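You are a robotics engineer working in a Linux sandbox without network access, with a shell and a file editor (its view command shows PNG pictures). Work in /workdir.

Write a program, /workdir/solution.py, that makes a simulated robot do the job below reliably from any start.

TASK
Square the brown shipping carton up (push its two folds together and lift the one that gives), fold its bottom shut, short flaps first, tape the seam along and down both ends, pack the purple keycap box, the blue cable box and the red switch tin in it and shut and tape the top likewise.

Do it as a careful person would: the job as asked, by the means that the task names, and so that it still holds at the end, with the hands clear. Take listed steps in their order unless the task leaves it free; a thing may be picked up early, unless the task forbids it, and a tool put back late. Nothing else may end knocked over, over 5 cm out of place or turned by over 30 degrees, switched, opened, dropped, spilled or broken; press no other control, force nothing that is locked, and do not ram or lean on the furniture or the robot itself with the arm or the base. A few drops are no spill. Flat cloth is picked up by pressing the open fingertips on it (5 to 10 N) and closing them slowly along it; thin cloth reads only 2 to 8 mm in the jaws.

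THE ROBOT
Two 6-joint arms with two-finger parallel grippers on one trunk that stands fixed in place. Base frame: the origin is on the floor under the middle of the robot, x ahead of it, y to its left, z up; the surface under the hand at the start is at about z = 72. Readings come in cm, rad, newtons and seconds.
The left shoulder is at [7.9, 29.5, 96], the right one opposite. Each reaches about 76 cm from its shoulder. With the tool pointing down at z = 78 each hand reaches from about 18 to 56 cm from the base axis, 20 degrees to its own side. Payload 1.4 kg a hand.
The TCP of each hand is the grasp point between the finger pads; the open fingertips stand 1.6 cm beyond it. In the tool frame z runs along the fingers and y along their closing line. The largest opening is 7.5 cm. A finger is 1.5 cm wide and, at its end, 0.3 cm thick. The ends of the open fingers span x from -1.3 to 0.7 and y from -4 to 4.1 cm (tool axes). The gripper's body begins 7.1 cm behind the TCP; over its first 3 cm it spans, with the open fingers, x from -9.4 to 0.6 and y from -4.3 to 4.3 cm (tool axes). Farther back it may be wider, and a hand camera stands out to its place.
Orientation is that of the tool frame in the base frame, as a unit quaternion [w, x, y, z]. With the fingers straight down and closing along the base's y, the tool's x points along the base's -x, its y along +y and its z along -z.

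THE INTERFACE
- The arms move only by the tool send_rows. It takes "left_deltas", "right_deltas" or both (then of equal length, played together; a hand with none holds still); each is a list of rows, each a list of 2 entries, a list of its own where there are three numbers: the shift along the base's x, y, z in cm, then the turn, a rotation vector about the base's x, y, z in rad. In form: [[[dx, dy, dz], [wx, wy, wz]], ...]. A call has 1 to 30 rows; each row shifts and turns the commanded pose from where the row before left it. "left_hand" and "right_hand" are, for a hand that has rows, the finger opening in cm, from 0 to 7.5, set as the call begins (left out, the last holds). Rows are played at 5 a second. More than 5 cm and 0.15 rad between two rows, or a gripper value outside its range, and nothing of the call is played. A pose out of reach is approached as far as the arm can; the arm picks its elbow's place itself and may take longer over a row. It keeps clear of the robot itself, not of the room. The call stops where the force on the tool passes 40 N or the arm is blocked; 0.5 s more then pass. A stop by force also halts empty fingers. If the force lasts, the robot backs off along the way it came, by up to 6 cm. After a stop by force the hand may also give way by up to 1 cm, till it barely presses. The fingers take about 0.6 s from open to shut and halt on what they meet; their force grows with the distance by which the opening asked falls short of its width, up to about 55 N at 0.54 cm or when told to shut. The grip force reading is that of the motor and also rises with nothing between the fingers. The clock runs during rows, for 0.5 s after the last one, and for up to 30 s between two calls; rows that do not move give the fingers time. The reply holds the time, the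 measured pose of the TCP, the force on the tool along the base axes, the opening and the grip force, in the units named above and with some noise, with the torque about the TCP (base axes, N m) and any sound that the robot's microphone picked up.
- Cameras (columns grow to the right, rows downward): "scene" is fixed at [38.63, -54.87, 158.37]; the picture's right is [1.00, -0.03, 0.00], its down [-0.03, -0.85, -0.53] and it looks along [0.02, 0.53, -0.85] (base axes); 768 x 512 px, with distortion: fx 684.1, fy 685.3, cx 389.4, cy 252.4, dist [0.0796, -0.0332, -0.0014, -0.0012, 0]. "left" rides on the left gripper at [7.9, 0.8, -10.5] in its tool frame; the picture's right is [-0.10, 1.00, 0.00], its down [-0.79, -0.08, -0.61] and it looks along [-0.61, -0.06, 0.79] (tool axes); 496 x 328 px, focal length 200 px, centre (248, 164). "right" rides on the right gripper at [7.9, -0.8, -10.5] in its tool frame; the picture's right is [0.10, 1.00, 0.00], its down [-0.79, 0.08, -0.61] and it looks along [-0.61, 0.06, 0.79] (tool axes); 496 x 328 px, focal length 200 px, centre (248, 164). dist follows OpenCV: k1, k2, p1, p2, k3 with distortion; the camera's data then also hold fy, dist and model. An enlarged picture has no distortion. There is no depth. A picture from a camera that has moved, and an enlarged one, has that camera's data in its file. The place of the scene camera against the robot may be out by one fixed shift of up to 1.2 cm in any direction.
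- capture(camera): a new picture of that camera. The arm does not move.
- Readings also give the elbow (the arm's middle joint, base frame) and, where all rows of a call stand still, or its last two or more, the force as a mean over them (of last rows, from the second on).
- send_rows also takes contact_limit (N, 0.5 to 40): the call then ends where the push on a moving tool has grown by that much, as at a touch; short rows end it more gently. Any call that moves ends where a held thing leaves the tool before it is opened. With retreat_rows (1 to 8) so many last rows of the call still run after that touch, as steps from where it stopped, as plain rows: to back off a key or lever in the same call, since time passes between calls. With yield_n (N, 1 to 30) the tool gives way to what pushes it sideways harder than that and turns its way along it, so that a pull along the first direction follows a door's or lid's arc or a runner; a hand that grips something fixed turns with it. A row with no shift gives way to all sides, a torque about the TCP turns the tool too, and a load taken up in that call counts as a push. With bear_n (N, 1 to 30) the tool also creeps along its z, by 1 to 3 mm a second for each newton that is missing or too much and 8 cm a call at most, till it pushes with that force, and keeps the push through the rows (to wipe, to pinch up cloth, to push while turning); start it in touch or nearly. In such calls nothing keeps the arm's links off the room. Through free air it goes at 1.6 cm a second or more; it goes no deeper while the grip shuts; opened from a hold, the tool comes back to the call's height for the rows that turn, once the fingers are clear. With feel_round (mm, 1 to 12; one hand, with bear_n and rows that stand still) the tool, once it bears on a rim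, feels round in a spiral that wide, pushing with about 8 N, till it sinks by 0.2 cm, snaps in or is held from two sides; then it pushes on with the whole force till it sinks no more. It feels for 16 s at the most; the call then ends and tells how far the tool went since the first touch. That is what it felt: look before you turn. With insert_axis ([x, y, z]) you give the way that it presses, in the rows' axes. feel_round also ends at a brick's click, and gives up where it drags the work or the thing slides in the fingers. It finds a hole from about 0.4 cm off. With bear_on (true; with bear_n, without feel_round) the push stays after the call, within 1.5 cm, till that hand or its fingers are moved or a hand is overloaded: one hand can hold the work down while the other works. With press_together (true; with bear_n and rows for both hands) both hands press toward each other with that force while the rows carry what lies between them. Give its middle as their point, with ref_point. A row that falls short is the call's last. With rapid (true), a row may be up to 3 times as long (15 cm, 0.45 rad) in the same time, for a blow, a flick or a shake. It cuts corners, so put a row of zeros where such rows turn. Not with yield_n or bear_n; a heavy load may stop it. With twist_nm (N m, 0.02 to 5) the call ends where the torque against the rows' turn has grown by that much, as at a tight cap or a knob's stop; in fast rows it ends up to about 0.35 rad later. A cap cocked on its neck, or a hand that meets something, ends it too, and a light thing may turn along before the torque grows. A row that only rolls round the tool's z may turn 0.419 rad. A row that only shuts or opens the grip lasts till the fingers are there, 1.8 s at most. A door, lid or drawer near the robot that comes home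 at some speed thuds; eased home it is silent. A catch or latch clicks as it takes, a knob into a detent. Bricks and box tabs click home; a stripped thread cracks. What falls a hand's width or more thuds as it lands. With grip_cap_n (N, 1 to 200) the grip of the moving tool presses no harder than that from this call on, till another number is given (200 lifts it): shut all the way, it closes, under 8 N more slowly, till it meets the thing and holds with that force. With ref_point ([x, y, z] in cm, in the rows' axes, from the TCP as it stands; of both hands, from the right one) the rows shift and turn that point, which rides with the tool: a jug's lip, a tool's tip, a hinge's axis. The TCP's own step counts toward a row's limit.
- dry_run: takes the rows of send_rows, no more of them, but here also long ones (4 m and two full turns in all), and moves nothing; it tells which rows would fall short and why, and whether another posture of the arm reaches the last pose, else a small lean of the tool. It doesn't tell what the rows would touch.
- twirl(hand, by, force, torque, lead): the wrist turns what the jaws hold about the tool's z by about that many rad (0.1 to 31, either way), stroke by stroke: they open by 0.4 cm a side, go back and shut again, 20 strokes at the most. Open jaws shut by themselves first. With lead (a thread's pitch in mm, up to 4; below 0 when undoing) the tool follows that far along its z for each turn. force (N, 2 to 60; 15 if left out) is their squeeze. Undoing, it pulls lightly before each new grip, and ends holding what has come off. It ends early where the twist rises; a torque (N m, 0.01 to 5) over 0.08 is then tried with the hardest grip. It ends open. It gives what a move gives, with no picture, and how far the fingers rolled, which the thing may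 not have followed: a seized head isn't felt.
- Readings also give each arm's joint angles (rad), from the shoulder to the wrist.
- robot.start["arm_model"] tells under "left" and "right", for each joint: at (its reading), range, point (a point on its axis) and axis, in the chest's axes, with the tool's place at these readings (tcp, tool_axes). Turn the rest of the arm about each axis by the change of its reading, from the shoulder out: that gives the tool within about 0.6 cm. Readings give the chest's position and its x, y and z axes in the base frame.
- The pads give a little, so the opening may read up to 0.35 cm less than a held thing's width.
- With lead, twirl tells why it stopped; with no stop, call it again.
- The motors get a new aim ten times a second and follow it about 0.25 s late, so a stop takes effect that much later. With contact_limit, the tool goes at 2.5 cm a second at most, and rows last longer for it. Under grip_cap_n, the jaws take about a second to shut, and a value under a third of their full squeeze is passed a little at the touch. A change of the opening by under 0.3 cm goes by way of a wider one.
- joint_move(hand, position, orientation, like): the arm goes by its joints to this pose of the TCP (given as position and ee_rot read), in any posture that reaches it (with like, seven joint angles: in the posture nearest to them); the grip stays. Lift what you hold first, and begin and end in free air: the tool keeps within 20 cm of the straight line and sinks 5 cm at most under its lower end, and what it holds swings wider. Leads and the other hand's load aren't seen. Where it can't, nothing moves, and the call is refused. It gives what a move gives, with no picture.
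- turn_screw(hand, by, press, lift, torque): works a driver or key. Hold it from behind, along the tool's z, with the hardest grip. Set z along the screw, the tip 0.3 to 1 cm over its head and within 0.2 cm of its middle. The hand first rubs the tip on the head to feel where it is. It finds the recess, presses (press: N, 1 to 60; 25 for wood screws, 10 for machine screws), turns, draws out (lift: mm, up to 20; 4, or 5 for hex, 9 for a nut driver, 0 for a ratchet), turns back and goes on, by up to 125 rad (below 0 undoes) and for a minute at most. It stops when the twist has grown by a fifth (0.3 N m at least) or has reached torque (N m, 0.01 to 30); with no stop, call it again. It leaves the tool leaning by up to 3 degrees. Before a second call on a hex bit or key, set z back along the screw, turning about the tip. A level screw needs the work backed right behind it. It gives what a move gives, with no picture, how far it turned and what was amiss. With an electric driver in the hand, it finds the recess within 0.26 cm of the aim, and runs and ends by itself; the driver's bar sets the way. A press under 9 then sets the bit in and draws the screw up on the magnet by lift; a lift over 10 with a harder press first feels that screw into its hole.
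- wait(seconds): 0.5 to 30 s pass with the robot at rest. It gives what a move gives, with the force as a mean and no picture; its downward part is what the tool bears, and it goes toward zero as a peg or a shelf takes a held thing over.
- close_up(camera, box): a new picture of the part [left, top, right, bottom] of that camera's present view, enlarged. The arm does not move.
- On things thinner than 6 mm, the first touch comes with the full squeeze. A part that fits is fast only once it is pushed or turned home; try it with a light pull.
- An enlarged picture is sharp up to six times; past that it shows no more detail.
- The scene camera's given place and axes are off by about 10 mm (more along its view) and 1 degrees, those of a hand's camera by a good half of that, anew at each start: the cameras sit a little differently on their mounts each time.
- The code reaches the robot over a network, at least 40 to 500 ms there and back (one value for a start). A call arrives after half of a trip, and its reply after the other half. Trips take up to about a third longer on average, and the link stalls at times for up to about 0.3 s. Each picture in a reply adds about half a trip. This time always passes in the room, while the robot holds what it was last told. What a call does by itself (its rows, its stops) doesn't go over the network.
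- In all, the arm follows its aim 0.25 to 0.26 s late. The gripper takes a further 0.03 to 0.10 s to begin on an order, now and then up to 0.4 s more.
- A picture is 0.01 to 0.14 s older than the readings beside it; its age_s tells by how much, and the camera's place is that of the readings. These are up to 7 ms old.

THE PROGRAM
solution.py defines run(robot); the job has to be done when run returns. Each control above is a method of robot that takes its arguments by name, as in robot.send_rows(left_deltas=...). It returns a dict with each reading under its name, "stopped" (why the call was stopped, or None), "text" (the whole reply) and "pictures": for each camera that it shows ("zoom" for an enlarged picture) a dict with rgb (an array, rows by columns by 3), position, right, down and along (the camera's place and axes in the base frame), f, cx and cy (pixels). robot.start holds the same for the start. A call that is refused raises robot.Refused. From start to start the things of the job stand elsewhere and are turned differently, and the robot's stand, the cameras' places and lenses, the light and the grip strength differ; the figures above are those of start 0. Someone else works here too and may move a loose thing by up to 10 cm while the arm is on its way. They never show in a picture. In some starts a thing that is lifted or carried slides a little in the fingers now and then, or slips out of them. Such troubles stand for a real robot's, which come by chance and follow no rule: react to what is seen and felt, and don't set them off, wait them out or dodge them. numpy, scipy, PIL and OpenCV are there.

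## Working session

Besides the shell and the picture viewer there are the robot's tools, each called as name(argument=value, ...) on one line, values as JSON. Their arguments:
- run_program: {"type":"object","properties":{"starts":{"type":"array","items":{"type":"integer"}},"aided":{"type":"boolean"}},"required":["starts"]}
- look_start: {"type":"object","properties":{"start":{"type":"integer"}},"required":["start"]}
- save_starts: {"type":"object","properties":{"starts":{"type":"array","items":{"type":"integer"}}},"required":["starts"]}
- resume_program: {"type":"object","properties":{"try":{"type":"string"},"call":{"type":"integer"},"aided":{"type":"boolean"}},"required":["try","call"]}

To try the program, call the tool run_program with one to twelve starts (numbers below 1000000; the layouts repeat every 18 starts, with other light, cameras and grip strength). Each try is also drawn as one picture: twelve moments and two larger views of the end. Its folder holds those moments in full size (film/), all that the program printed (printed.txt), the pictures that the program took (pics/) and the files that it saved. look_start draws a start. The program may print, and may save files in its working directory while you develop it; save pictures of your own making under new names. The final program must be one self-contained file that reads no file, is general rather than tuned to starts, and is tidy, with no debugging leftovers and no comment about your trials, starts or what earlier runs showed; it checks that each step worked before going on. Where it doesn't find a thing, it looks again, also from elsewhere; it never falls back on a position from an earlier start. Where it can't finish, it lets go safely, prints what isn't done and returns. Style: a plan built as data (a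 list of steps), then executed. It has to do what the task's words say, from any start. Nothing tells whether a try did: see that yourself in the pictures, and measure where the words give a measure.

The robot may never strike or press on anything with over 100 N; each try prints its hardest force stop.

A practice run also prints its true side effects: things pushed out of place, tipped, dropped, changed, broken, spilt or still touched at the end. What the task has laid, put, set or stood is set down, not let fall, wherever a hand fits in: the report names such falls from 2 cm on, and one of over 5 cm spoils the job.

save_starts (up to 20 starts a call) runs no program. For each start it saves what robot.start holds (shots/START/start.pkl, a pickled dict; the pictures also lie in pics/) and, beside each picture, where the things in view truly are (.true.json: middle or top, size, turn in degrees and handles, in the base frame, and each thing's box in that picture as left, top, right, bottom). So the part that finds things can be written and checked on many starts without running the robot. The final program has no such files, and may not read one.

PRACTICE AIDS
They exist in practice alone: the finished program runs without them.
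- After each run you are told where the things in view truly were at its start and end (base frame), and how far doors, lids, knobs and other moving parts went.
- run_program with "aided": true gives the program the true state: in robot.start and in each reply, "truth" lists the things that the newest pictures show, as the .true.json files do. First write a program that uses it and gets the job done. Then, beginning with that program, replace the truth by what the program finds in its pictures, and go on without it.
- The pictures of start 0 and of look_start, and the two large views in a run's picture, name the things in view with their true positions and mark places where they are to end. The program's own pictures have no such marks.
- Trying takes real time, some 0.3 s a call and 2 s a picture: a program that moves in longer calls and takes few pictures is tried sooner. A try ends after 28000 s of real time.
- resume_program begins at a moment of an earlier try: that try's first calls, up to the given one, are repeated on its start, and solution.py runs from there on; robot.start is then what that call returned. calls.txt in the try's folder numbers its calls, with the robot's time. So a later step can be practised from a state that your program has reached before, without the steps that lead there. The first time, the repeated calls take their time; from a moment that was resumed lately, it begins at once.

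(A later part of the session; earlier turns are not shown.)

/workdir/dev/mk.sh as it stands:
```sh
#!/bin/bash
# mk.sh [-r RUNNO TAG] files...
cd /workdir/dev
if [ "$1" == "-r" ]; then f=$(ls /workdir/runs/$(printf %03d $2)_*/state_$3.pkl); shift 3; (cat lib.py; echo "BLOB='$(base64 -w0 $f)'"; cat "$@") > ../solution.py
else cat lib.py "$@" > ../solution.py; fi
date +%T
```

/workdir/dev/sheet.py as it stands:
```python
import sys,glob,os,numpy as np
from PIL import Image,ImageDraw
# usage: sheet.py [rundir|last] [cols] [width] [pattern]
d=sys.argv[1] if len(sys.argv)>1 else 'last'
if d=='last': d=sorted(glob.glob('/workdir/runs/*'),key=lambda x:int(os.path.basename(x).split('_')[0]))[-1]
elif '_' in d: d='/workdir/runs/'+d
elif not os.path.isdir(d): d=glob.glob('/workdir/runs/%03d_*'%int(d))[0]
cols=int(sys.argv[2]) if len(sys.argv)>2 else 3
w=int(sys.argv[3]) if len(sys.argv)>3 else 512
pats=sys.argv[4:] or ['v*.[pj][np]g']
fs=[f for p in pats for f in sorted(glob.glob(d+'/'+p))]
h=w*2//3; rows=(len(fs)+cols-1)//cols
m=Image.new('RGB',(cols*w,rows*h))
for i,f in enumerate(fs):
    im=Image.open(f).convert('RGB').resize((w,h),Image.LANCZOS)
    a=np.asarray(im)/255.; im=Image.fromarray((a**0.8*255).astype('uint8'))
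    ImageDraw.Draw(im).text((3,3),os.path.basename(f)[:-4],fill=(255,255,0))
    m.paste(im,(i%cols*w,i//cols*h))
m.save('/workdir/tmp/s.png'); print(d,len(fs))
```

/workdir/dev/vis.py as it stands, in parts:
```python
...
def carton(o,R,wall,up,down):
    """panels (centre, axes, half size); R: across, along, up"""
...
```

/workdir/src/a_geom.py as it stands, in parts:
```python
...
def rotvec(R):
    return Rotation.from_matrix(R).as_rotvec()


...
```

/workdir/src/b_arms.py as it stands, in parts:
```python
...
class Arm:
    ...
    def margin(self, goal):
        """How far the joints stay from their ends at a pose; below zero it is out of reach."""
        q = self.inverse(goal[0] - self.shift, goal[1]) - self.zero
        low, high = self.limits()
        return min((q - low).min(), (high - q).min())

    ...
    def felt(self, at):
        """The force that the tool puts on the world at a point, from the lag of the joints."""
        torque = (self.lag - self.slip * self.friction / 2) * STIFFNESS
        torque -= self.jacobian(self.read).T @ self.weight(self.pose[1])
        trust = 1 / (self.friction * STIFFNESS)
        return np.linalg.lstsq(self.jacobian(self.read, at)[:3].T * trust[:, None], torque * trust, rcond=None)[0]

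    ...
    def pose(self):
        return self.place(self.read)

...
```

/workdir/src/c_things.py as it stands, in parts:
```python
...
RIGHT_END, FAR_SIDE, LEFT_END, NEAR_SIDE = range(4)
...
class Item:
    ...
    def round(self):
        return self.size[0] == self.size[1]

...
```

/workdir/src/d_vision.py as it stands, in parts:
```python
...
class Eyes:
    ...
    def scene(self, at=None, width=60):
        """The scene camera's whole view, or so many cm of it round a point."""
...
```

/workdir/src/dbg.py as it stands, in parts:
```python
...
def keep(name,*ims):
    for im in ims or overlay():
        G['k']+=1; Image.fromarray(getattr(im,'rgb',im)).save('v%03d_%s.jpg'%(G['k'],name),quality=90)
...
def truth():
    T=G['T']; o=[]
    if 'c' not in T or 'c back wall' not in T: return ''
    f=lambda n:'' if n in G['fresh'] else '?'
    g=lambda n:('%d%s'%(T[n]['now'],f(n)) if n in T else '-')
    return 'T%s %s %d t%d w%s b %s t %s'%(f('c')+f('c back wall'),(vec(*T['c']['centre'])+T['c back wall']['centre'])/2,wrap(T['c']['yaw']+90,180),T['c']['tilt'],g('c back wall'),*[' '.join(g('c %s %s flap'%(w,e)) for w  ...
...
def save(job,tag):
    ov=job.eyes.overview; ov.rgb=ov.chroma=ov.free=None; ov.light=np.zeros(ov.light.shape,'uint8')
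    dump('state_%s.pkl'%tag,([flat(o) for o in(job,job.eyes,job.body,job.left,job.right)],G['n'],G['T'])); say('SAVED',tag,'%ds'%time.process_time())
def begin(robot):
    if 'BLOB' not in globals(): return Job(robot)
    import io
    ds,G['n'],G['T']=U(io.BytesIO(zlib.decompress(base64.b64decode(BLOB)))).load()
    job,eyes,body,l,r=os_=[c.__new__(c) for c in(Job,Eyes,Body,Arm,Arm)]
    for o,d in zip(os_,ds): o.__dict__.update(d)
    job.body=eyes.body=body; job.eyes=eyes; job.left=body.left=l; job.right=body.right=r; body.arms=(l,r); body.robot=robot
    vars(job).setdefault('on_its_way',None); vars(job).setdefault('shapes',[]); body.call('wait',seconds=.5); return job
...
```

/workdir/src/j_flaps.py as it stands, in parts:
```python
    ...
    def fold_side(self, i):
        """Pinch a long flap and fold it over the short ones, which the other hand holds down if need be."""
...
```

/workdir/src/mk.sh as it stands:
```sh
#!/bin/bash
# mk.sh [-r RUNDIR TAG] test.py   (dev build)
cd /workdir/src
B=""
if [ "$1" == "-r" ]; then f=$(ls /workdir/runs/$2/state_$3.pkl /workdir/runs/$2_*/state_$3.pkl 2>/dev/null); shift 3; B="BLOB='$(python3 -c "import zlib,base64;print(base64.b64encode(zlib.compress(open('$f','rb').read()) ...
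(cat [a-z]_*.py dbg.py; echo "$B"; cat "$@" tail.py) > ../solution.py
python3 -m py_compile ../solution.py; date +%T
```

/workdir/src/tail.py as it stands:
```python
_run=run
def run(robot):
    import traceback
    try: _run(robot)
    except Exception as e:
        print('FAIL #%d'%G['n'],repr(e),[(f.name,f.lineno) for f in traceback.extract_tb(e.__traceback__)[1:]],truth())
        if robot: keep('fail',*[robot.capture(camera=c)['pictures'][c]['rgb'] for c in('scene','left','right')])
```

```bash
cd /workdir/runs; for f in 05[6-9]_start*/log.txt 06[0-6]_start*/log.txt; do grep -H "TROUBLE" $f | grep -E "left the tool|not in the hand" | sed -E 's/log.txt:#[0-9]+ TROUBLE//; s/; the commanded pose is now the //; s/ T\?* \[.*//' | cut -c1-200; done; awk '/STEP 12/,/TROUBLE/' 062_start47/log.txt | cut -c1-200 | tail -12
```

```text
056_start7/ #83 the blue cable box is not in the hand [('make_room', 1229), ('set_aside', 1210), ('pick', 1165)]
058_start19/ #79 stopped in row 5 (left hand): the held thing left the tool [('make_room', 1261), ('set_aside', 1242), ('pick', 1201)]
058_start20/ #60 stopped in row 5 (left hand): the held thing left the tool [('make_room', 1261), ('set_aside', 1242), ('pick', 1201)]
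059_start23/ #76 stopped in row 5 (left hand): the held thing left the tool [('make_room', 1266), ('set_aside', 1247), ('pick', 1206)]
062_start47/ #310 stopped in row 1 (right hand): the held thing left the tool[('seal', 1743), ('tape', 1699), ('roll', 1693)]
066_start51/ #65 stopped in row 5 (left hand): the held thing left the tool [('make_room', 1303), ('set_aside', 1284), ('pick', 1242)]
066_start52/ #81 stopped in row 4 (left hand): the held thing left the tool [('make_room', 1303), ('set_aside', 1296), ('put_down', 1250)]
066_start52/ #435 stopped in row 5 (left hand): the held thing left the tool [('pack', 1893), ('put_in', 1903), ('pick', 1242)]
066_start52/ #488 stopped in row 5 (left hand): the held thing left the tool [('pack', 1893), ('put_in', 1903), ('pick', 1242)]
066_start61/ #319 stopped in row 3 (left hand): the held thing left the tool [('seal', 1791), ('tape', 1743), ('roll', 1734)]
066_start64/ #79 stopped in row 12 (left hand): the held thing left the tool[('make_room', 1303), ('set_aside', 1296), ('put_down', 1249)]
066_start64/ #422 the blue cable box is not in the hand [('pack', 1893), ('put_in', 1903), ('pick', 1237)]
#276 see [ 43.1 -10.4  85.2] 5 w90 [86. 36. 87. 41.] 0.94 315 T [ 43.  -11.3  85.3] 5 t90 w90 b 86 36 86 40 t 0 1 0 0
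#281 see [ 43.1 -10.4  85.2] 5 w90 [86. 35. 87. 42.] 0.87 200 T [ 43.  -11.3  85.3] 5 t90 w90 b 86 36 86 40 t 0 1 0 0
#289 see [ 45.6 -16.7  85.3] 45 w89 [86. 36. 86. 40.] 0.88 203 T [ 45.5 -17.4  85.3] 45 t90 w90 b 85 36 86 39 t 0 0? 0 0
#293 spot tape [ 43.7 -50.7  46.1   0.    0.    0. ] 0.89 75 [41.7, -54.6, 75.8] 45.0
#302 see [ 45.6 -16.6  85.2] 45 w89 [85. 37. 85. 38.] 0.84 289 T [ 45.5 -17.4  85.3] 45 t90 w90 b 85 36 86 39 t 0? 0 0 0
#305 4 [0.1 6.7 4.1] [ 0.8 -0.9 -3. ] T [ 45.6 -17.2  85.3] 45 t90 w90 b 86 47 86 47 t 0? 2 0 0
#306 2 [0.1 7.  1.8] [  1.5  -1.4 -10.3] T [ 45.6 -17.4  85.3] 45 t90 w90 b 88 62 88 70 t 0? 1 0 1
#307 0.8 [0.2 7.1 0.4] [  1.7  -1.5 -13.7] T [ 45.5 -17.4  85.3] 45 t90 w90 b 89 76 89 90 t 0? 0 0 1
#308 0.3 [0.1 7.  0.2] [  2.6  -2.3 -13.1] T [ 45.6 -17.4  85.3] 45 t90 w90 b 90 85 90 90 t 0? 2 0 1
  [310] stopped in row 1 (right hand): the held thing left the tool; the commanded pose is now the measured one
Could not tape the bottom: stopped in row 1 (right hand): the held thing left the tool; the commanded pose is now the measured one
#310 TROUBLE #310 stopped in row 1 (right hand): the held thing left the tool; the commanded pose is now the [('seal', 1743), ('tape', 1699), ('roll', 1693)] T [ 45.6 -17.4  85.3] 45 t90 w90 b 89 83 8
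```

```bash
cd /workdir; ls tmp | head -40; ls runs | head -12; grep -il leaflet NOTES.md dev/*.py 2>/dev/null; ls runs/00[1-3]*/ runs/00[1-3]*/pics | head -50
```

```text
all.py
cal_042_start2.pkl
cal_042_start3.pkl
cal_042_start5.pkl
log.txt
m0.png
m1.png
mont.py
s.png
s61.png
v001_cal.jpg
v002_cal.jpg
v003_cal.jpg
002_start1
003_start1
004_start1
005_start1
006_start1
007_start1
008_start1
009_start1
010_start14
011_start14
012_start14
013_start14
runs/002_start1/:
pics

runs/002_start1/pics:
000_left.json
000_left.png
000_right.json
000_right.png
000_scene.json
000_scene.png

runs/003_start1/:
calls.txt
carton.png
film
film.png
gun.png
gun2.png
gun3.png
leaf.png
pics
printed.txt
solution.py

runs/003_start1/pics:
000_left.json
000_left.png
000_right.json
000_right.png
000_scene.json
000_scene.png
001_zoom.json
001_zoom.png
002_zoom.json
002_zoom.png
003_zoom.json
003_zoom.png
004_zoom.json
004_zoom.png
006_right.json
006_right.png
007_zoom.json
007_zoom.png
```

```bash
cd /workdir; python3 dev/sheet.py 062_start47 3 500 'v*fail310*'; python3 - <<'E'
from PIL import Image
a=Image.open('/workdir/tmp/s.png').convert('RGB'); b=Image.open('/workdir/runs/003_start1/leaf.png').convert('RGB'); b=b.resize((760,int(b.height*760/b.width)))
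c=Image.new('RGB',(a.width,a.height+b.height)); c.paste(a,(0,0)); c.paste(b,(0,a.height)); c.save('/workdir/tmp/s.png')
E
sed -n '294,311p' runs/062_start47/calls.txt | tr '\n' ';'; for s in 52 64; do grep -B3 -A0 TROUBLE runs/066_start$s/log.txt | grep -E 'STEP|spot' | cut -c1-140; done
```

```text
/workdir/runs/062_start47 3
294 625.5 s send_rows;295 627.3 s send_rows;296 628.5 s send_rows;297 630.9 s send_rows;298 632.5 s send_rows;299 634.9 s send_rows;300 641.1 s send_rows;301 641.4 s close_up;302 641.8 s capture;303 643.2 s send_rows;304 644.4 s send_rows;305 646.4 s send_rows;306 648.2 s send_rows;307 649.6 s send_rows;308 650.8 s send_rows;309 657.9 s send_rows;310 658.9 s send_rows;311 659.2 s close_up;#49 STEP 2 make room on the board
#48 STEP 2 make room on the board
#409 STEP 15 pack the blue cable box
```

View /workdir/tmp/s.png

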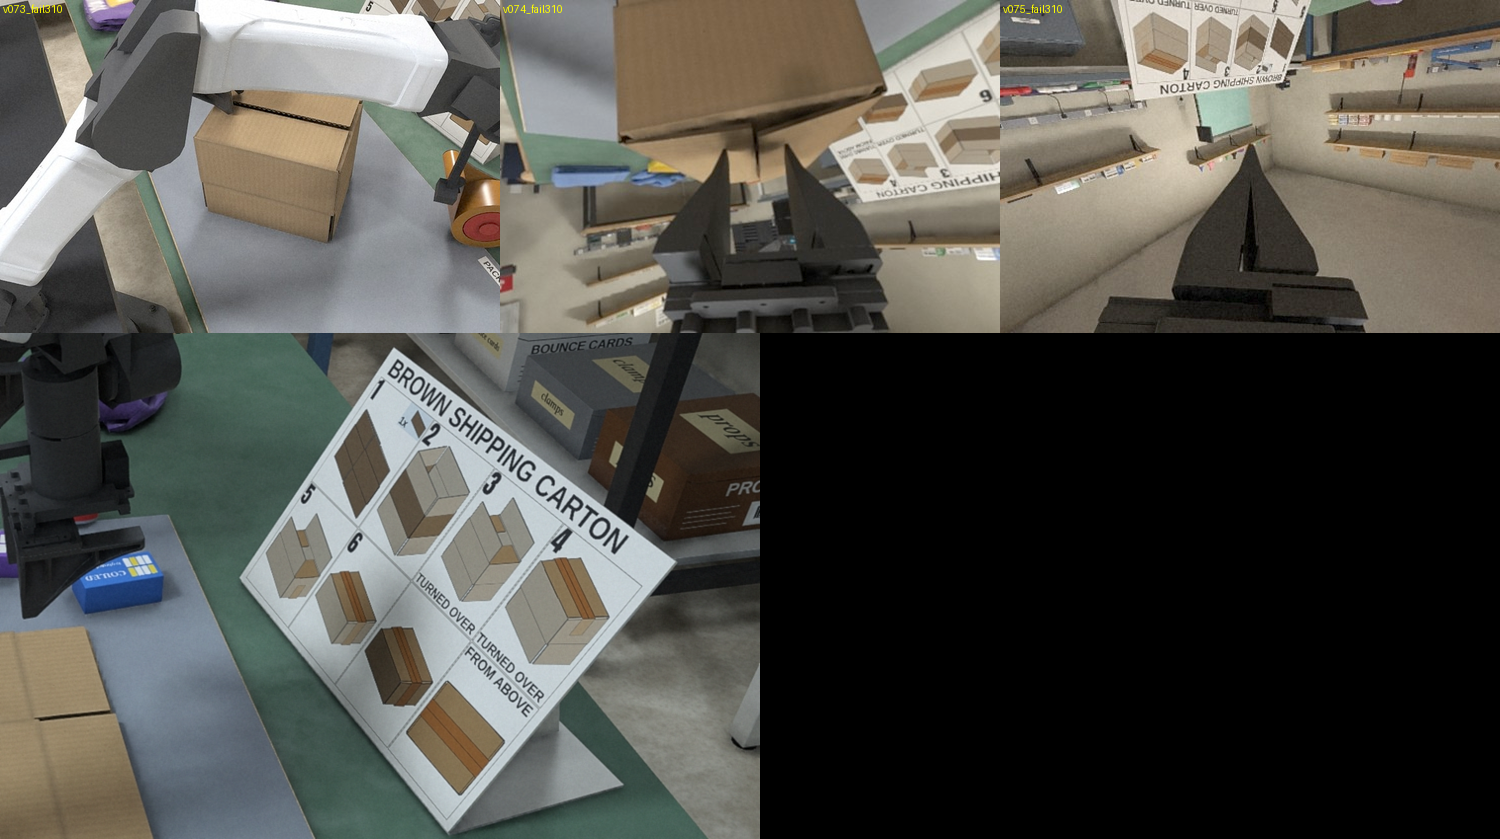

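```bash
cd /workdir/src; cat f_see.py; sed -n '1,62p' e_job.py; sed -n '95,154p' c_things.py
```

```text
    # ---- finding things

    def pictures(self, point, width):
        """Pictures of the cameras that have a point in view."""
        def shows(arm):
            p, R = arm.pose
            way = (point - p) @ R - Eyes.LENS
            return norm(way) < 50 and unit(way) @ Eyes.SIGHT > .6
        return [self.eyes.scene(point, width)] + [self.eyes.hand(arm) for arm in self.body.arms if shows(arm)]

    def inside_board(self, points):
        return ((22, 38) - np.abs((np.atleast_2d(points)[:, :2] - self.board[:2]) @ rz(self.board[2])[:2, :2])).min(1)

    def ground(self, place):
        """The height from the board's top at which a thing rests."""
        return float(np.interp(self.inside_board(place)[0], (-4, -.3, 0), (-.9, -.1, 0)))

    def spot(self, thing, pictures, middle, reach):
        """Look for an item or the gun round a place in these pictures; tells whether it is there."""
        for picture in pictures:
            eye = picture.pose[0]
            if self.carton.corner < 150 and norm((self.carton.centre - eye)[:2]) < norm((middle - eye)[:2]):
                picture.hide(np.pad(self.carton.corners(), ((0, 0), (0, 1))), .5)
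        plan = plan_view(pictures, thing.tone, middle, reach, BOARD + (4.5 if thing is self.gun else 2.5))
        if thing is self.gun:
            places = [match(plan, middle, gun_shape, range(0, 360, 6))[1:]]
        else:
            places = [place for place in blobs(plan, middle, thing.size[0] * thing.size[1])
                      if box_gap(np.array([[*place[:2], BOARD + 3, 0]]), stack(self.gun.bulk())) > 2]
        if thing.x is not None:
            places.insert(0, (thing.x, thing.y, thing.turn))

        def shape(x):
            return replace(thing, x=x[0], y=x[1], turn=x[2], lean=x[3:]).boxes()
        fits = [self.eyes.locate(shape, np.r_[place, self.ground(place), 0, 0], (1, 1, 7, .07, 1, 1), pictures,
                                 tone=thing.tone, spans=(28, 7), pitch=.5) for place in places]
        best = max(fits, key=lambda fit: fit.share * min(fit.count, 40), default=None)
        DEBUG_SPOT(thing, best)
        if best is None or best.share < .6 or best.count < 20:
            return False
        (thing.x, thing.y, thing.turn), thing.lean = best.x[:3], best.x[3:]
        return True

    def peer(self, arm, point):
        """A hand's picture of a point from high up, on the arm's own side of it."""
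        out = point - arm.base
        R = rz(bearing(out)) @ ry(-np.clip((norm(out[:2]) - 45) * 1.2, -10, 30)) @ DOWN
        self.go(arm, (point - R @ (Eyes.SIGHT * 34 + Eyes.LENS), R), 7.5)
        return self.eyes.hand(arm)

    def look_from(self, arm, point, offset):
        """A hand's picture of a point from so far off it, with the wrist rolled as suits the arm."""
        boxes = self.obstacles()
        turns = [frame(-offset, Z) @ rz(roll) @ frame(Eyes.SIGHT, X).T for roll in range(-180, 180, 15)]
        self.go(arm, max(((point + offset - R @ Eyes.LENS, R) for R in turns), key=lambda pose: self.ease(arm, [pose], boxes, 7.5)), 7.5)
        return self.eyes.hand(arm)

    def find(self, thing):
        """Locate an item or the gun: where it was last seen, else all over the board. Gives how far it had moved."""
        known = thing.x is not None
        last = thing.centre if known else vec(*self.board[:2], BOARD) + Y * (-28 if thing is self.gun else 28)
        if not (known and self.spot(thing, self.pictures(last, 60), last, 24)):
            arm = self.right if thing is self.gun else self.left
            for point in last, last + X * 8, last - X * 8, last - Y * arm.sign * 20, last - Y * arm.sign * 35:
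                if self.spot(thing, [self.peer(arm, point), self.eyes.scene()], point, 32):
                    break
            else:
                raise Trouble(f'the {thing.name} is not to be seen')
        return norm(thing.centre - last)

    def survey(self):
        """Find the gun, the things to pack and the bare table left of the work."""
        self.find(self.gun)
        self.go(self.right, self.right.away)
        middle = vec(*self.board[:2], BOARD) + Y * 30
        pictures = [self.eyes.scene(middle, 80)] + [self.peer(self.left, at) for at in (SHELF, SHELF + X * 14, middle + X * 8)]
        for item in self.items.values():
            if not self.spot(item, pictures, middle, 32):
                self.find(item)
        self.bare = cv2.medianBlur(plan_view(pictures, 'bare', SHELF, 30, BOARD - .5), 5)
        keep('survey', *pictures)

    @staticmethod
    def silhouette_search(carton, picture):
        """The place and turn, far round the last known ones, at which a carton best covers the brown in a picture."""
        brown = cv2.resize((picture.tones['card'] - .5) * picture.free, None, fx=.2, fy=.2, interpolation=cv2.INTER_AREA)
        origin = vec(carton.x, carton.y, 0)
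        corners = carton.corners() - origin

        def cover(change):
            mask = np.zeros_like(brown)
            pixels = picture.project(corners @ rz(change[2]).T + origin + (*change[:2], 0)) / 5
            cv2.fillConvexPoly(mask, cv2.convexHull(np.rint(pixels).astype('int32')), 1)
            return (mask * brown).sum()
        return max(np.mgrid[-14:15:2, -14:15:2, -36:37:12].reshape(3, -1).T, key=cover) + carton.place

    def fit_carton(self, carton, place, pictures, flaps, corner):
        """Fit a carton near a place to pictures, with so much doubt about the angles of flaps and corner."""
        def shaped(x):
            return replace(carton, x=x[0], y=x[1], turn=x[2], corner=x[3], flaps=x[4:8], lean=x[8:])
        flaps = np.broadcast_to(flaps, 4) * (carton.stance != 'lying') + .5
        fit = self.eyes.locate(lambda x: shaped(x).boxes(), np.r_[place, carton.corner, carton.flaps, 0, 0, 0],
                               np.r_[1.2, 1.2, 5, corner, flaps, .15, .3, .3], pictures)
        DEBUG_CARTON(shaped(fit.x), fit, pictures)
        return shaped(fit.x), fit

    def see_carton(self, flaps=0., corner=1.5):
        """Locate the carton, farther round and with the hands away if need be. Gives how far it had moved."""
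        carton = self.carton
        for attempt, enough in enumerate((.7, .67, .6)):
            if attempt == 2:
                self.stand_back()
            pictures = self.pictures(carton.centre, 90 if attempt else 62)
            place = self.silhouette_search(carton, pictures[0]) if attempt else carton.place
            seen, fit = self.fit_carton(carton, place, pictures, np.add(flaps, 8 if attempt else 2), corner)
            if fit.share > enough and fit.count > 30:
                self.carton = seen
                return seen.off(carton.place)
        raise Trouble('the carton is not as it should be')

    def reach(self, goals, gap):
        """Bring the hands to poses, one after the other."""
        body = self.body
        for arm in sorted(goals, key=lambda arm: -body.apart(arm, arm.joints(goals[arm]))):
            if body.apart(arm, arm.joints(goals[arm])) < 0:
                self.go(body.other(arm), body.other(arm).away)
            self.go(arm, goals[arm], gap[arm] if isinstance(gap, dict) else gap)

    def approach(self, look, hovers, gap):
        """Bring the hands to hovers() and look again, until the thing has stayed where it was."""
        self.reach(hovers(), gap)
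        for _ in range(4):
            moved = look()
            self.reach(hovers(), gap)
            if moved < 1.5:
                return
        raise Trouble('the thing does not stay where it is')

# ---------------------------------------------------------------- the job

SHELF = vec(38, 28, BOARD)          # round here the things to pack wait, clear of the work on the carton
FOLD_AT = 44, -10, 2                # x, y and turn of the carton for folding its flaps
PACK_AT = 38.5, -1, -4              # the same for packing
TAPING_HOLD = ry(-20) @ rz(180) @ DOWN      # the hand in the axes of the gun while it tapes
ITEMS = (Item('purple keycap box', 'purple', (11.5, 5.2, 3.), -6.),
         Item('blue cable box', 'blue', (9., 5., 3.6), 6.),
         Item('red switch tin', 'red', (5.2, 5.2, 4.2), 0.))


class Job:
    """What is known of the things, and the steps that work on them."""

    def __init__(self, robot):
        self.body = Body(robot)
        self.eyes = Eyes(self.body)
        self.left, self.right = self.body.arms
        self.board = self.carton = self.bare = self.taken_from = self.on_its_way = self.gun_home = self.gun_hold = None
        self.shapes = []                            # what else the carton may look like if the present step fails
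        self.gun = Gun(None, None, 0)
        self.items = {item.name: replace(item) for item in ITEMS}

    # ---- getting about

    def obstacles(self, floor=BOARD + 6, but=None):
        """The carton, all that lies on the table, and whatever stands behind the board."""
        boxes = [(vec(60, 0, floor - 50), np.eye(3), (100, 200, 50))]
        if self.board is not None:
            axes = rz(self.board[2])
            behind = vec(*self.board[:2], BOARD) + axes @ (X * 25 + ry(25) @ (10, 0, 15))
            boxes += [(behind, axes @ ry(25), (10, 24, 15))] + self.carton.boxes()
        things = [thing for thing in (self.gun, *self.items.values()) if thing.x is not None and thing is not but]
        return stack(boxes + [box for thing in things for box in thing.bulk()])

    def go(self, arm, goal, gap=None):
        self.body.travel(arm, goal, self.obstacles(), gap)

    def stand_back(self):
        for arm in sorted(self.body.arms, key=lambda arm: -arm.pose[0][2]):
            self.go(arm, arm.away)

    # ---- calibration

    def viewpoints(self, arm, target, count):
        """Postures that see the target with the wrist in as many different positions as can be."""
        rng, boxes, options = np.random.default_rng(1), self.obstacles(BOARD + 11), []
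        for _ in range(4000):
            q = rng.uniform((-1.2, -.2, .7, -.2, -1.2, -1.9), (1.2, 1, 2.3, 1.4, 1.2, 1.9))
            R = arm.place(q)[1]
            pose = target - R @ (Eyes.SIGHT * rng.uniform(27, 36) + Eyes.LENS), R
            if (R @ Eyes.SIGHT)[2] < -.45 and arm.margin(pose) > .12 and len(options) < 150:
                q = arm.joints(pose)
                if self.body.room(arm, q, boxes) > 2:
                    options.append(q)
        chosen, information = [], np.eye(15)

        def gain(q):
            J, R = arm.jacobian(q), arm.place(q)[1]
            rows = np.block([[J[:3] * 1.75, np.eye(3), R, np.zeros((3, 3))], [J[3:], np.zeros((3, 6)), R]])
            return rows.T @ rows * 25
        for _ in range(min(count, len(options))):
    tone: str
    size: tuple
    slot: float
    x: float = None
    y: float = None
    turn: float = 0.
    lean: np.ndarray = field(default_factory=lambda: np.zeros(3))

    @property
    def round(self):
        return self.size[0] == self.size[1]

    @property
    def centre(self):
        return vec(self.x, self.y, BOARD + self.lean[0] + self.size[2] / 2)

    def boxes(self):
        R = spin((*self.lean[1:], 0))
        if self.round:
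            return [(c, R @ axes, half) for c, axes, half in disc(self.centre, self.size[0] / 2, self.size[2])]
        return [(self.centre, R @ rz(self.turn), vec(*self.size) / 2)]

    bulk = boxes


@dataclass
class Gun:
    """The tape gun, lying on its side. Its origin is the roll's middle and its x points to the nose."""
    x: float
    y: float
    turn: float
    lean: np.ndarray = field(default_factory=lambda: np.zeros(3))
    name, tone = 'tape gun', 'red'
    ROLLER, GRIP = vec(10.1, -5.88, 0), vec(-8.25, -2.58, -.3)
    BALLS = np.array([(3 * cos(a), 3 * sin(a), 0, 3) for a in range(0, 360, 45)]
                     + [(x, -2.6, 0, 1.8) for x in (-7, -10, -13, -15, -17)]
                     + [(x, y, z, 1.3) for x, y in ((10.8, -5.9), (8.8, -3.8), (6.8, -2.8)) for z in (-1.7, 1.7)])

    @property
    def centre(self):
        return vec(self.x, self.y, BOARD + 2.9 + self.lean[0])

    def boxes(self):
        """Its red parts: the hub's face and the handle."""
        R = rz(self.turn)
        return disc(self.centre + Z * 2.4, 3.8, .1) + [(self.centre + R @ (-12.1, -2.58, 0), R, (6.5, 1.1, 1.5))]

    def bulk(self):
        R = rz(self.turn)
        return [(self.centre + R @ m, R, half) for m, half in (
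            ((0, 0, 0), (5.5, 5.5, 2.9)), ((-12.1, -2.58, 0), (6.5, 1.1, 1.5)), ((8.8, -4.2, 0), (3.3, 3, 2.9)))]


def board_rim(x, y, turn):
    """Points round the packing board's top."""
    corners = vec((-22, -38, 0), (22, -38, 0), (22, 38, 0), (-22, 38, 0), (-22, -38, 0))
    rim = [np.linspace(a, b, int(norm(b - a) / 2), endpoint=False) for a, b in zip(corners, corners[1:])]
    return np.vstack(rim) @ rz(turn).T + (x, y, BOARD)
```

```bash
cd /workdir; python3 - <<'E'
from PIL import Image
import glob,re
ims=[]
for s in (38,45,48,49,50,53,61,62,64):
    fs=sorted(glob.glob('runs/066_start%d/v*'%s))
    k=max(i for i,f in enumerate(fs) if f.endswith('_end.jpg'))
    t=[f for f in fs[k:] if f.endswith('tape.jpg')]
    ims.append(Image.open(t[1]).crop((110,30,400,240)).resize((500,362),Image.LANCZOS))
c=Image.new('RGB',(1500,362*3))
for i,im in enumerate(ims): c.paste(im,(i%3*500,i//3*362))
c.save('tmp/s.png')
E
awk '/STEP 22/,/SAVED 22/' runs/066_start38/log.txt | grep -E 'rip|snap|-6.3|-4.3' | cut -c1-90 | head -40
```

```text
#597 -14.0 -6.3 15 [ -0.1 -13.5  -6.6] [ 0. -0.  0.]
#598 -11.8 -6.3 15 [  0.1 -12.1  -6.7] [ 0.  6. -1.] rip
#599 -12.1 -4.3 15 [  0.1 -12.1  -4.6] [-1.  6.  0.] rip
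  [600] heard: snap, rip
#600 -12.1 -2.3 15 [  0.1 -12.1  -2.7] [-1.  5.  0.] snap rip
#601 -12.1 -0.4 15 [  0.1 -12.1  -0.7] [-1.  5.  1.] rip
#607 -10.8 1.4 15 [ -0.2 -10.3   1.1] [-0. -0. -5.] rip
#608 -8.2 1.1 15 [ 0.1 -8.   1.1] [ 0.  0. -7.] rip
#609 -5.3 1.1 15 [ 0.  -5.2  1.1] [ 0.  0. -7.] rip
#610 -2.4 1.1 15 [-0.  -2.2  1.1] [ 0.  0. -6.] rip
#611 0.5 1.1 15 [-0.   0.6  1.1] [ 0.  0. -6.] rip
#622 3.0 1.1 0 [0.1 2.8 1.3] [ 2. -0. -8.] rip rip
#623 5.0 1.3 -25 [0.1 5.3 1.4] [ 1. -1. -7.] rip
#624 7.0 1.4 -52 [-0.1  6.9  1.3] [ 1. -0. -6.] rip
#626 9.6 1.4 -52 [-0.2  9.   1.4] [-1.  1. -5.] rip
#631 11.6 -1.4 -52 [-0.5 11.1 -1.2] [ 5. -7. -3.] rip
#632 11.1 -3.0 -52 [ 0.1 11.2 -3.2] [ 4. -7. -4.] rip
#633 11.1 -4.6 -52 [ 0.1 11.2 -4.9] [ 4. -7. -4.] rip snap rip
#634 11.1 -6.0 -52 [ 0.1 11.2 -6.3] [ 3. -7. -4.] rip
  [639] heard: snap
#639 14.0 7.0 -20 [ 0.2 14.2  7.4] [ 2. -1. -3.] snap
```

View /workdir/tmp/s.png

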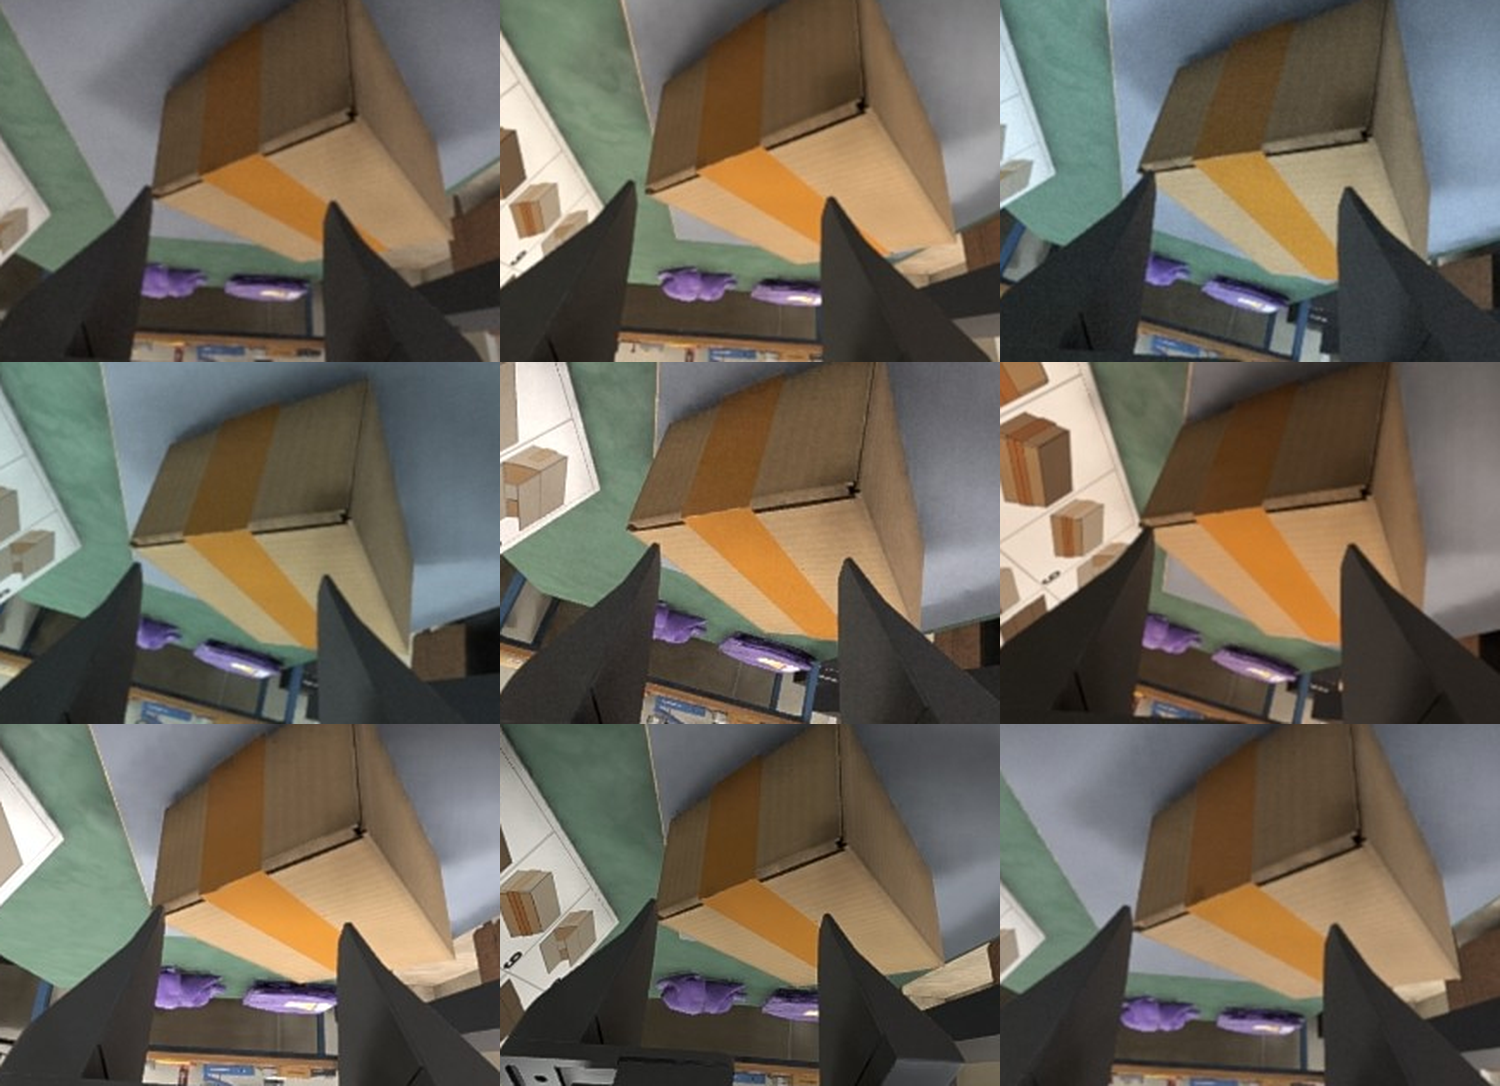

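```bash
cd /workdir/src; grep 'SAVED 9' ../runs/066_start61/log.txt; cat > t2.py <<'E'
def run(robot):
    job=begin(robot); body=job.body; left=job.left
    real=body.move
    def move(goals,*a,**k):
        if left in goals and isinstance(goals[left],list) and len(goals)==1:
            for g in goals[left]: move({left:g},*a,**k)
            return
        real(goals,*a,**k)
        if left in goals or not goals:
            print(left.tip,(left.pose[0]-left.want[0]),np.degrees(rotvec(left.pose[1]@left.want[1].T)).round(),'m%.2f'%left.margin(left.want),left.felt(left.tip).round(),left.gap,truth()[:50])
            keep('f',job.eyes.scene(job.carton.centre+Z*6,45))
    body.move=move
    job.fold_side(FAR_SIDE); job.fold_side(NEAR_SIDE)
E
./mk.sh -r 066_start61 9 t2.py
```

```text
#238 SAVED 9 14s
09:20:01
```

resume_program(try="runs/066_start61", call=238, aided=true)

```text
start 61: the program ran to its end; ended at 626 s after 70 calls; force stops 0; side effects: none; picture: runs/070_start61/film.png
truly, at the start (base frame, cm): brown shipping carton middle [37.9, -19.7, 73.1], turned -90.0 degrees; purple keycap box middle [39.7, 6.3, 74.4], turned 39.0 degrees; brown shipping carton inside top [33.7, -19.7, 80.7], turned -90.0 degrees; blue cable box middle [58.0, 3.8, 74.7], turned 92.0 degrees; red switch tin middle [27.9, -3.6, 75.0], turned 162.0 degrees; brown shipping carton back bottom flap middle [29.2, -34.6, 74.0], turned to 0.0 degrees (shut 90.0, open 0.0); brown shipping carton back wall middle [37.8, -34.7, 74.0], turned to 178.0 degrees (shut 90.0, open 0.0); brown shipping carton right bottom flap middle [29.5, -37.7, 73.3], turned to -0.0 degrees (shut 90.0, open 0.0); brown shipping carton right wall middle [37.8, -37.7, 73.3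], turned to 2.0 degrees (shut 90.0, open 0.0); packing board middle [40.9, -27.2, 72.4], turned -90.0 degrees; brown shipping carton front bottom flap middle [29.3, -19.7, 73.1], turned to 0.0 degrees (shut 90.0, open 0.0); brown shipping carton left bottom flap middle [29.7, -16.6, 73.7], turned to 0.0 degrees (shut 90.0, open 0.0); brown shipping carton left wall middle [37.9, -16.7, 73.7], turned to 2.0 degrees (shut 90.0, open 0.0); brown shipping carton back top flap middle [46.4, -34.8, 74.0], turned to 0.0 degrees (shut 90.0, open 0.0); brown shipping carton right top flap middle [46.0, -37.8, 73.3], turned to -0.0 degrees (shut 90.0, open 0.0); brown shipping carton front top flap middle [46.5, -19.8, 73.1], turned to 0.0 degrees (shut 90.0, open 0.0)
truly, at the end (base frame, cm): brown shipping carton middle [39.5, -10.1, 85.3], turned -87.0 degrees; purple keycap box middle [51.6, 23.3, 73.5], turned 0.0 degrees; blue cable box middle [33.4, 24.7, 73.8], turned 89.0 degrees; red switch tin middle [25.5, 23.3, 74.1], turned -109.0 degrees; brown shipping carton left bottom flap middle [46.8, -3.0, 89.9], turned to 87.6 degrees (shut 90.0, open 0.0); brown shipping carton left wall middle [46.7, 0.8, 85.3], turned to 88.5 degrees (shut 90.0, open 0.0); brown shipping carton front bottom flap middle [41.9, -10.0, 93.1], turned to 39.2 degrees (shut 90.0, open 0.0); brown shipping carton back bottom flap middle [52.5, -9.8, 93.1], turned to 37.9 degrees (shut 90.0, open 0.0); brown shipping carton left top flap middle [46.7, 0.8, 77.1], turned to 0.0 degrees (shut 90.0, open 0.0); brown shipping carton back wall middle [54.8, -9.7, 85.3], turned to 91.5 degrees (shut 90.0, open 0.0); brown shipping carton right bottom flap middle [47.6, -16.8, 89.9], turned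 to 87.5 degrees (shut 90.0, open 0.0); brown shipping carton front top flap middle [39.6, -10.1, 76.7], turned to 1.4 degrees (shut 90.0, open 0.0); brown shipping carton back top flap middle [54.7, -9.7, 76.7], turned to 1.5 degrees (shut 90.0, open 0.0); brown shipping carton right wall middle [47.7, -20.6, 85.3], turned to 88.5 degrees (shut 90.0, open 0.0); brown shipping carton right top flap middle [47.6, -20.6, 77.1], turned to -0.0 degrees (shut 90.0, open 0.0); folded blue shorts middle [32.1, -101.8, 72.7], turned -91.0 degrees
truly, parts that move: brown shipping carton back bottom flap turns from 90 (shut) to 0 (open) degrees: 0 at the start, -2 to 75.9 on the way, 37.9 at the end; brown shipping carton back wall turns from 90 (shut) to 0 (open) degrees: 178 at the start, 47.8 to 178 on the way, 91.5 at the end; brown shipping carton right bottom flap turns from 90 (shut) to 0 (open) degrees: -0 at the start, -2.6 to 128.4 on the way, 87.5 at the end; brown shipping carton right wall turns from 90 (shut) to 0 (open) degrees: 2 at the start, 2 to 132.2 on the way, 88.5 at the end; brown shipping carton front bottom flap turns from 90 (shut) to 0 (open) degrees: 0 at the start, -3.2 to 68.8 on the way, 39.2 at the end; brown shipping carton left bottom flap turns from 90 (shut) to 0 (open) degrees: 0 at the start, -0.1 to 132.7 on the way, 87.6 at the end; brown shipping carton left wall turns from 90 (shut) to 0 (open) degrees: 2 at the start, 2 to 132.2 on the way, 88.5 at the end; brown shipping carton back top flap turns from 90 (shut) to 0 (open) degrees: 0 at the start, -2.3 to 3.3 on the way, 1.5 at the end
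 94. ] [ 0.2 -0.4  1.5] [-1. -3. -0.] m0.47 [-1.  2. -1.] 0.25 T [46.5 -9.6 86.5] 2 t81 w92 b 88 54 85 -1 t 0 1 0
[49.  -2.7 95.2] [ 0.5 -0.3  1.5] [-1. -3. -0.] m0.57 [-2.  2. -1.] 0.25 T [46.8 -9.5 86.3] 3 t83 w91 b 88 39 83 -1 t 0 1 0
[48.8 -2.7 94.8] [ 0.3 -0.3  1.1] [-1. -1. -0.] m0.57 [-1.  1.  0.] 2.46 T [48.6 -9.6 85.3] 3 t90 w91 b 88 39 83 -1 t 0 1 0
[48.3  4.7 94.3] [ 0.2 -0.1  0.6] [-0. -1.  0.] m0.40 [-1.  2. -0.] 2.46 T [48.6 -9.6 85.3] 3 t90 w91 b 88 39 83 -1 t 0 1 0
#277 see [48.6 -9.6 85.2] 2 w92 [87. 39. 83. -1.] 0.94 294 T [48.6 -9.6 85.3] 3 t90 w91 b 88 39 83 -1 t 0 1 0 1
#280 see [48.6 -9.6 85.2] 2 w92 [87. 39. 84. -2.] 0.95 323 T [48.6 -9.6 85.3] 3 t90 w91 b 88 39 83 -1 t 0 1 0 1
[40.   2.5 94.1] [-0.1  0.1 -0.9] [0. 2. 0.] m0.37 [ 1. -1. -0.] 3.45 T [48.6 -9.6 85.3] 3 t90 w91 b 88 39 83 -1 t 0 1 0
[40.6 -2.7 95.3] [ 0.2 -0.   0.3] [ 0. -0.  0.] m0.49 [ 1. -1.  1.] 3.45 T [48.6 -9.6 85.3] 3 t90 w91 b 88 39 83 -1 t 0 1 0
[40.7 -2.8 95.3] [ 0.3 -0.   0.3] [ 0. -0.  0.] m0.49 [ 1. -1.  0.] 0.25 T [49.2 -9.5 85.3] 3 t90 w91 b 88 39 83 -2 t 0 1 0
#287 pinch 0.25 T [49.2 -9.5 85.3] 3 t90 w91 b 88 39 83 -2 t 0 1 0 1
[42.8 -2.8 95.6] [ 0.9 -0.1  0.8] [-0. -4.  1.] m0.40 [-2.  2. -0.] 0.25 T [49.8 -9.8 85.7] 4 t92 w91 b 88 39 83 8 t 0 1 0 
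[44.4 -2.8 95.8] [ 1.2 -0.2  1.5] [-1. -7.  1.] m0.32 [-3.  3. -2.] 0.25 T [50.  -9.8 86. ] 4 t94 w91 b 87 38 84 18 t 0 0 0
[45.2 -2.8 94.8] [ 1.1 -0.3  1.3] [-1. -7.  1.] m0.25 [-2.  2.  1.] 0.25 T [ 49.5 -10.   85.8] 3 t93 w90 b 85 37 85 34 t 0 
#293 45 T [49.5 -9.9 85.9] 4 t93 w90 b 85 37 85 34 t 0 -1 0 1
[45.9 -2.8 93.5] [ 1.  -0.3  1. ] [-1. -6.  1.] m0.19 [-2.  2.  2.] 0.25 T [ 49.  -10.   85.8] 3 t92 w90 b 86 37 87 50 t 0 
[46.3 -2.8 91.9] [ 0.8 -0.3  0.9] [-1. -5.  1.] m0.15 [-1.  1.  2.] 0.25 T [ 48.1 -10.   85.9] 3 t93 w90 b 88 37 88 68 t 0 
#298 78 T [47.9 -9.9 86. ] 3 t94 w90 b 88 37 88 68 t 0 -2 0 1
[45.2 -2.5 93.6] [ 0.3 -0.   1.1] [-1. -2. -0.] m0.19 [-1. -0. -3.] 0.25 T [47.9 -9.7 85.9] 3 t94 w91 b 87 37 88 53 t 0 0 0
[43.9 -2.6 94.4] [-0.1 -0.1  0.8] [-1. -0. -0.] m0.26 [ 0. -0. -2.] 0.25 T [47.6 -9.8 85.7] 2 t92 w91 b 87 37 87 39 t 0 1 0
[44.1 -2.6 94.1] [ 0.1 -0.1  0.5] [ 0. -1.  0.] m0.26 [ 0. -0.  0.] 2.46 T [47.1 -9.9 85.3] 3 t90 w91 b 87 37 87 39 t 0 1 0
[44.1  4.5 94.4] [ 0.4 -0.1  0.8] [-0. -2.  0.] m0.14 [-1.  2. -0.] 2.46 T [47.1 -9.9 85.3] 3 t90 w91 b 87 37 87 39 t 0 1 0
#308 see [47.2 -9.9 85.2] 2 w91 [87. 37. 87. 39.] 0.92 325 T [47.1 -9.9 85.3] 3 t90 w91 b 87 37 87 39 t 0 1 0 1
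```

```bash
cd /workdir; head -22 runs/070_start61/printed.txt | cut -c1-150 | grep -v ' see '; python3 - <<'E'
from PIL import Image
import glob
fs=sorted(glob.glob('runs/070_start61/v*_f.jpg')); print(len(fs))
sel=[fs[i] for i in (2,7,9,10,14,16,17,19)]
c=Image.new('RGB',(1600,534))
for i,f in enumerate(sel): c.paste(Image.open(f).resize((400,267)),(i%4*400,i//4*267))
c.save('tmp/s.png')
E
```

```text
[51.6  3.  94.3] [-0.2 -0.  -0.7] [ 0.  1. -0.] m0.29 [ 1. -0. -0.] 3.5 T [44.5 -9.1 85.3] 4 t90 w92 b 77 -1 79 -1 t 0 0 0
[52.4 -2.2 95.4] [ 0.2 -0.   0.4] [-0. -0. -0.] m0.38 [ 1. -1.  0.] 3.5 T [44.5 -9.1 85.3] 4 t90 w92 b 77 -1 79 -1 t 0 0 0
[52.4 -2.3 95.3] [ 0.3 -0.1  0.3] [-0. -0.  0.] m0.38 [ 1. -1.  0.] 0.25 T [45.  -8.9 85.5] 4 t92 w92 b 76 0 79 -1 t 0 0 0 
#250 pinch 0.25 T [45.  -8.9 85.5] 4 t92 w92 b 76 0 79 -1 t 0 0 0 1
#254 held T [45.1 -9.  85.3] 3 t90 w92 b 95 -1 94 -1 t 0 3 0 1
[50.8 -2.1 95.2] [0.1 0.2 0.4] [-0.  2.  1.] m0.46 [ 2. -3.  0.] 0.25 T [45.1 -8.8 85.3] 4 t90 w91 b 96 13 94 -1 t 0 1 0
[49.4 -2.2 94.6] [-0.   0.2  0.3] [-0.  2.  1.] m0.52 [ 2. -2.  1.] 0.25 T [45.2 -8.8 85.3] 4 t90 w91 b 96 27 94 -1 t 0 1 0
[48.3 -2.2 93.7] [-0.1  0.2  0.2] [-0.  3.  1.] m0.58 [ 2. -2.  1.] 0.25 T [45.3 -8.8 85.3] 4 t90 w91 b 96 41 94 -1 t 0 1 0
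#260 45 T [45.3 -8.8 85.3] 4 t90 w91 b 96 42 94 -1 t 0 1 0 0
[47.5 -2.5 92.3] [-0.1  0.  -0.2] [-0.  2.  0.] m0.47 [ 1. -1.  1.] 0.25 T [45.5 -8.9 85.3] 3 t90 w91 b 88 57 86 -1 t 0 1 0
[46.8 -2.5 90.5] [-0.3 -0.1 -0.5] [-0.  2. -0.] m0.18 [ 1. -1.  1.] 0.25 T [45.4 -8.9 85.3] 3 t90 w91 b 89 75 88 -1 t 0 1 0
#267 78 T [45.4 -9.  85.4] 3 t89 w92 b 89 75 88 -1 t 0 1 0 -1
[47.8 -2.9 94. ] [ 0.2 -0.4  1.5] [-1. -3. -0.] m0.47 [-1.  2. -1.] 0.25 T [46.5 -9.6 86.5] 2 t81 w92 b 88 54 85 -1 t 0 1 0
[49.  -2.7 95.2] [ 0.5 -0.3  1.5] [-1. -3. -0.] m0.57 [-2.  2. -1.] 0.25 T [46.8 -9.5 86.3] 3 t83 w91 b 88 39 83 -1 t 0 1 0
[48.8 -2.7 94.8] [ 0.3 -0.3  1.1] [-1. -1. -0.] m0.57 [-1.  1.  0.] 2.46 T [48.6 -9.6 85.3] 3 t90 w91 b 88 39 83 -1 t 0 1 0
[48.3  4.7 94.3] [ 0.2 -0.1  0.6] [-0. -1.  0.] m0.40 [-1.  2. -0.] 2.46 T [48.6 -9.6 85.3] 3 t90 w91 b 88 39 83 -1 t 0 1 0
[40.   2.5 94.1] [-0.1  0.1 -0.9] [0. 2. 0.] m0.37 [ 1. -1. -0.] 3.45 T [48.6 -9.6 85.3] 3 t90 w91 b 88 39 83 -1 t 0 1 0
[40.6 -2.7 95.3] [ 0.2 -0.   0.3] [ 0. -0.  0.] m0.49 [ 1. -1.  1.] 3.45 T [48.6 -9.6 85.3] 3 t90 w91 b 88 39 83 -1 t 0 1 0
[40.7 -2.8 95.3] [ 0.3 -0.   0.3] [ 0. -0.  0.] m0.49 [ 1. -1.  0.] 0.25 T [49.2 -9.5 85.3] 3 t90 w91 b 88 39 83 -2 t 0 1 0
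24
```

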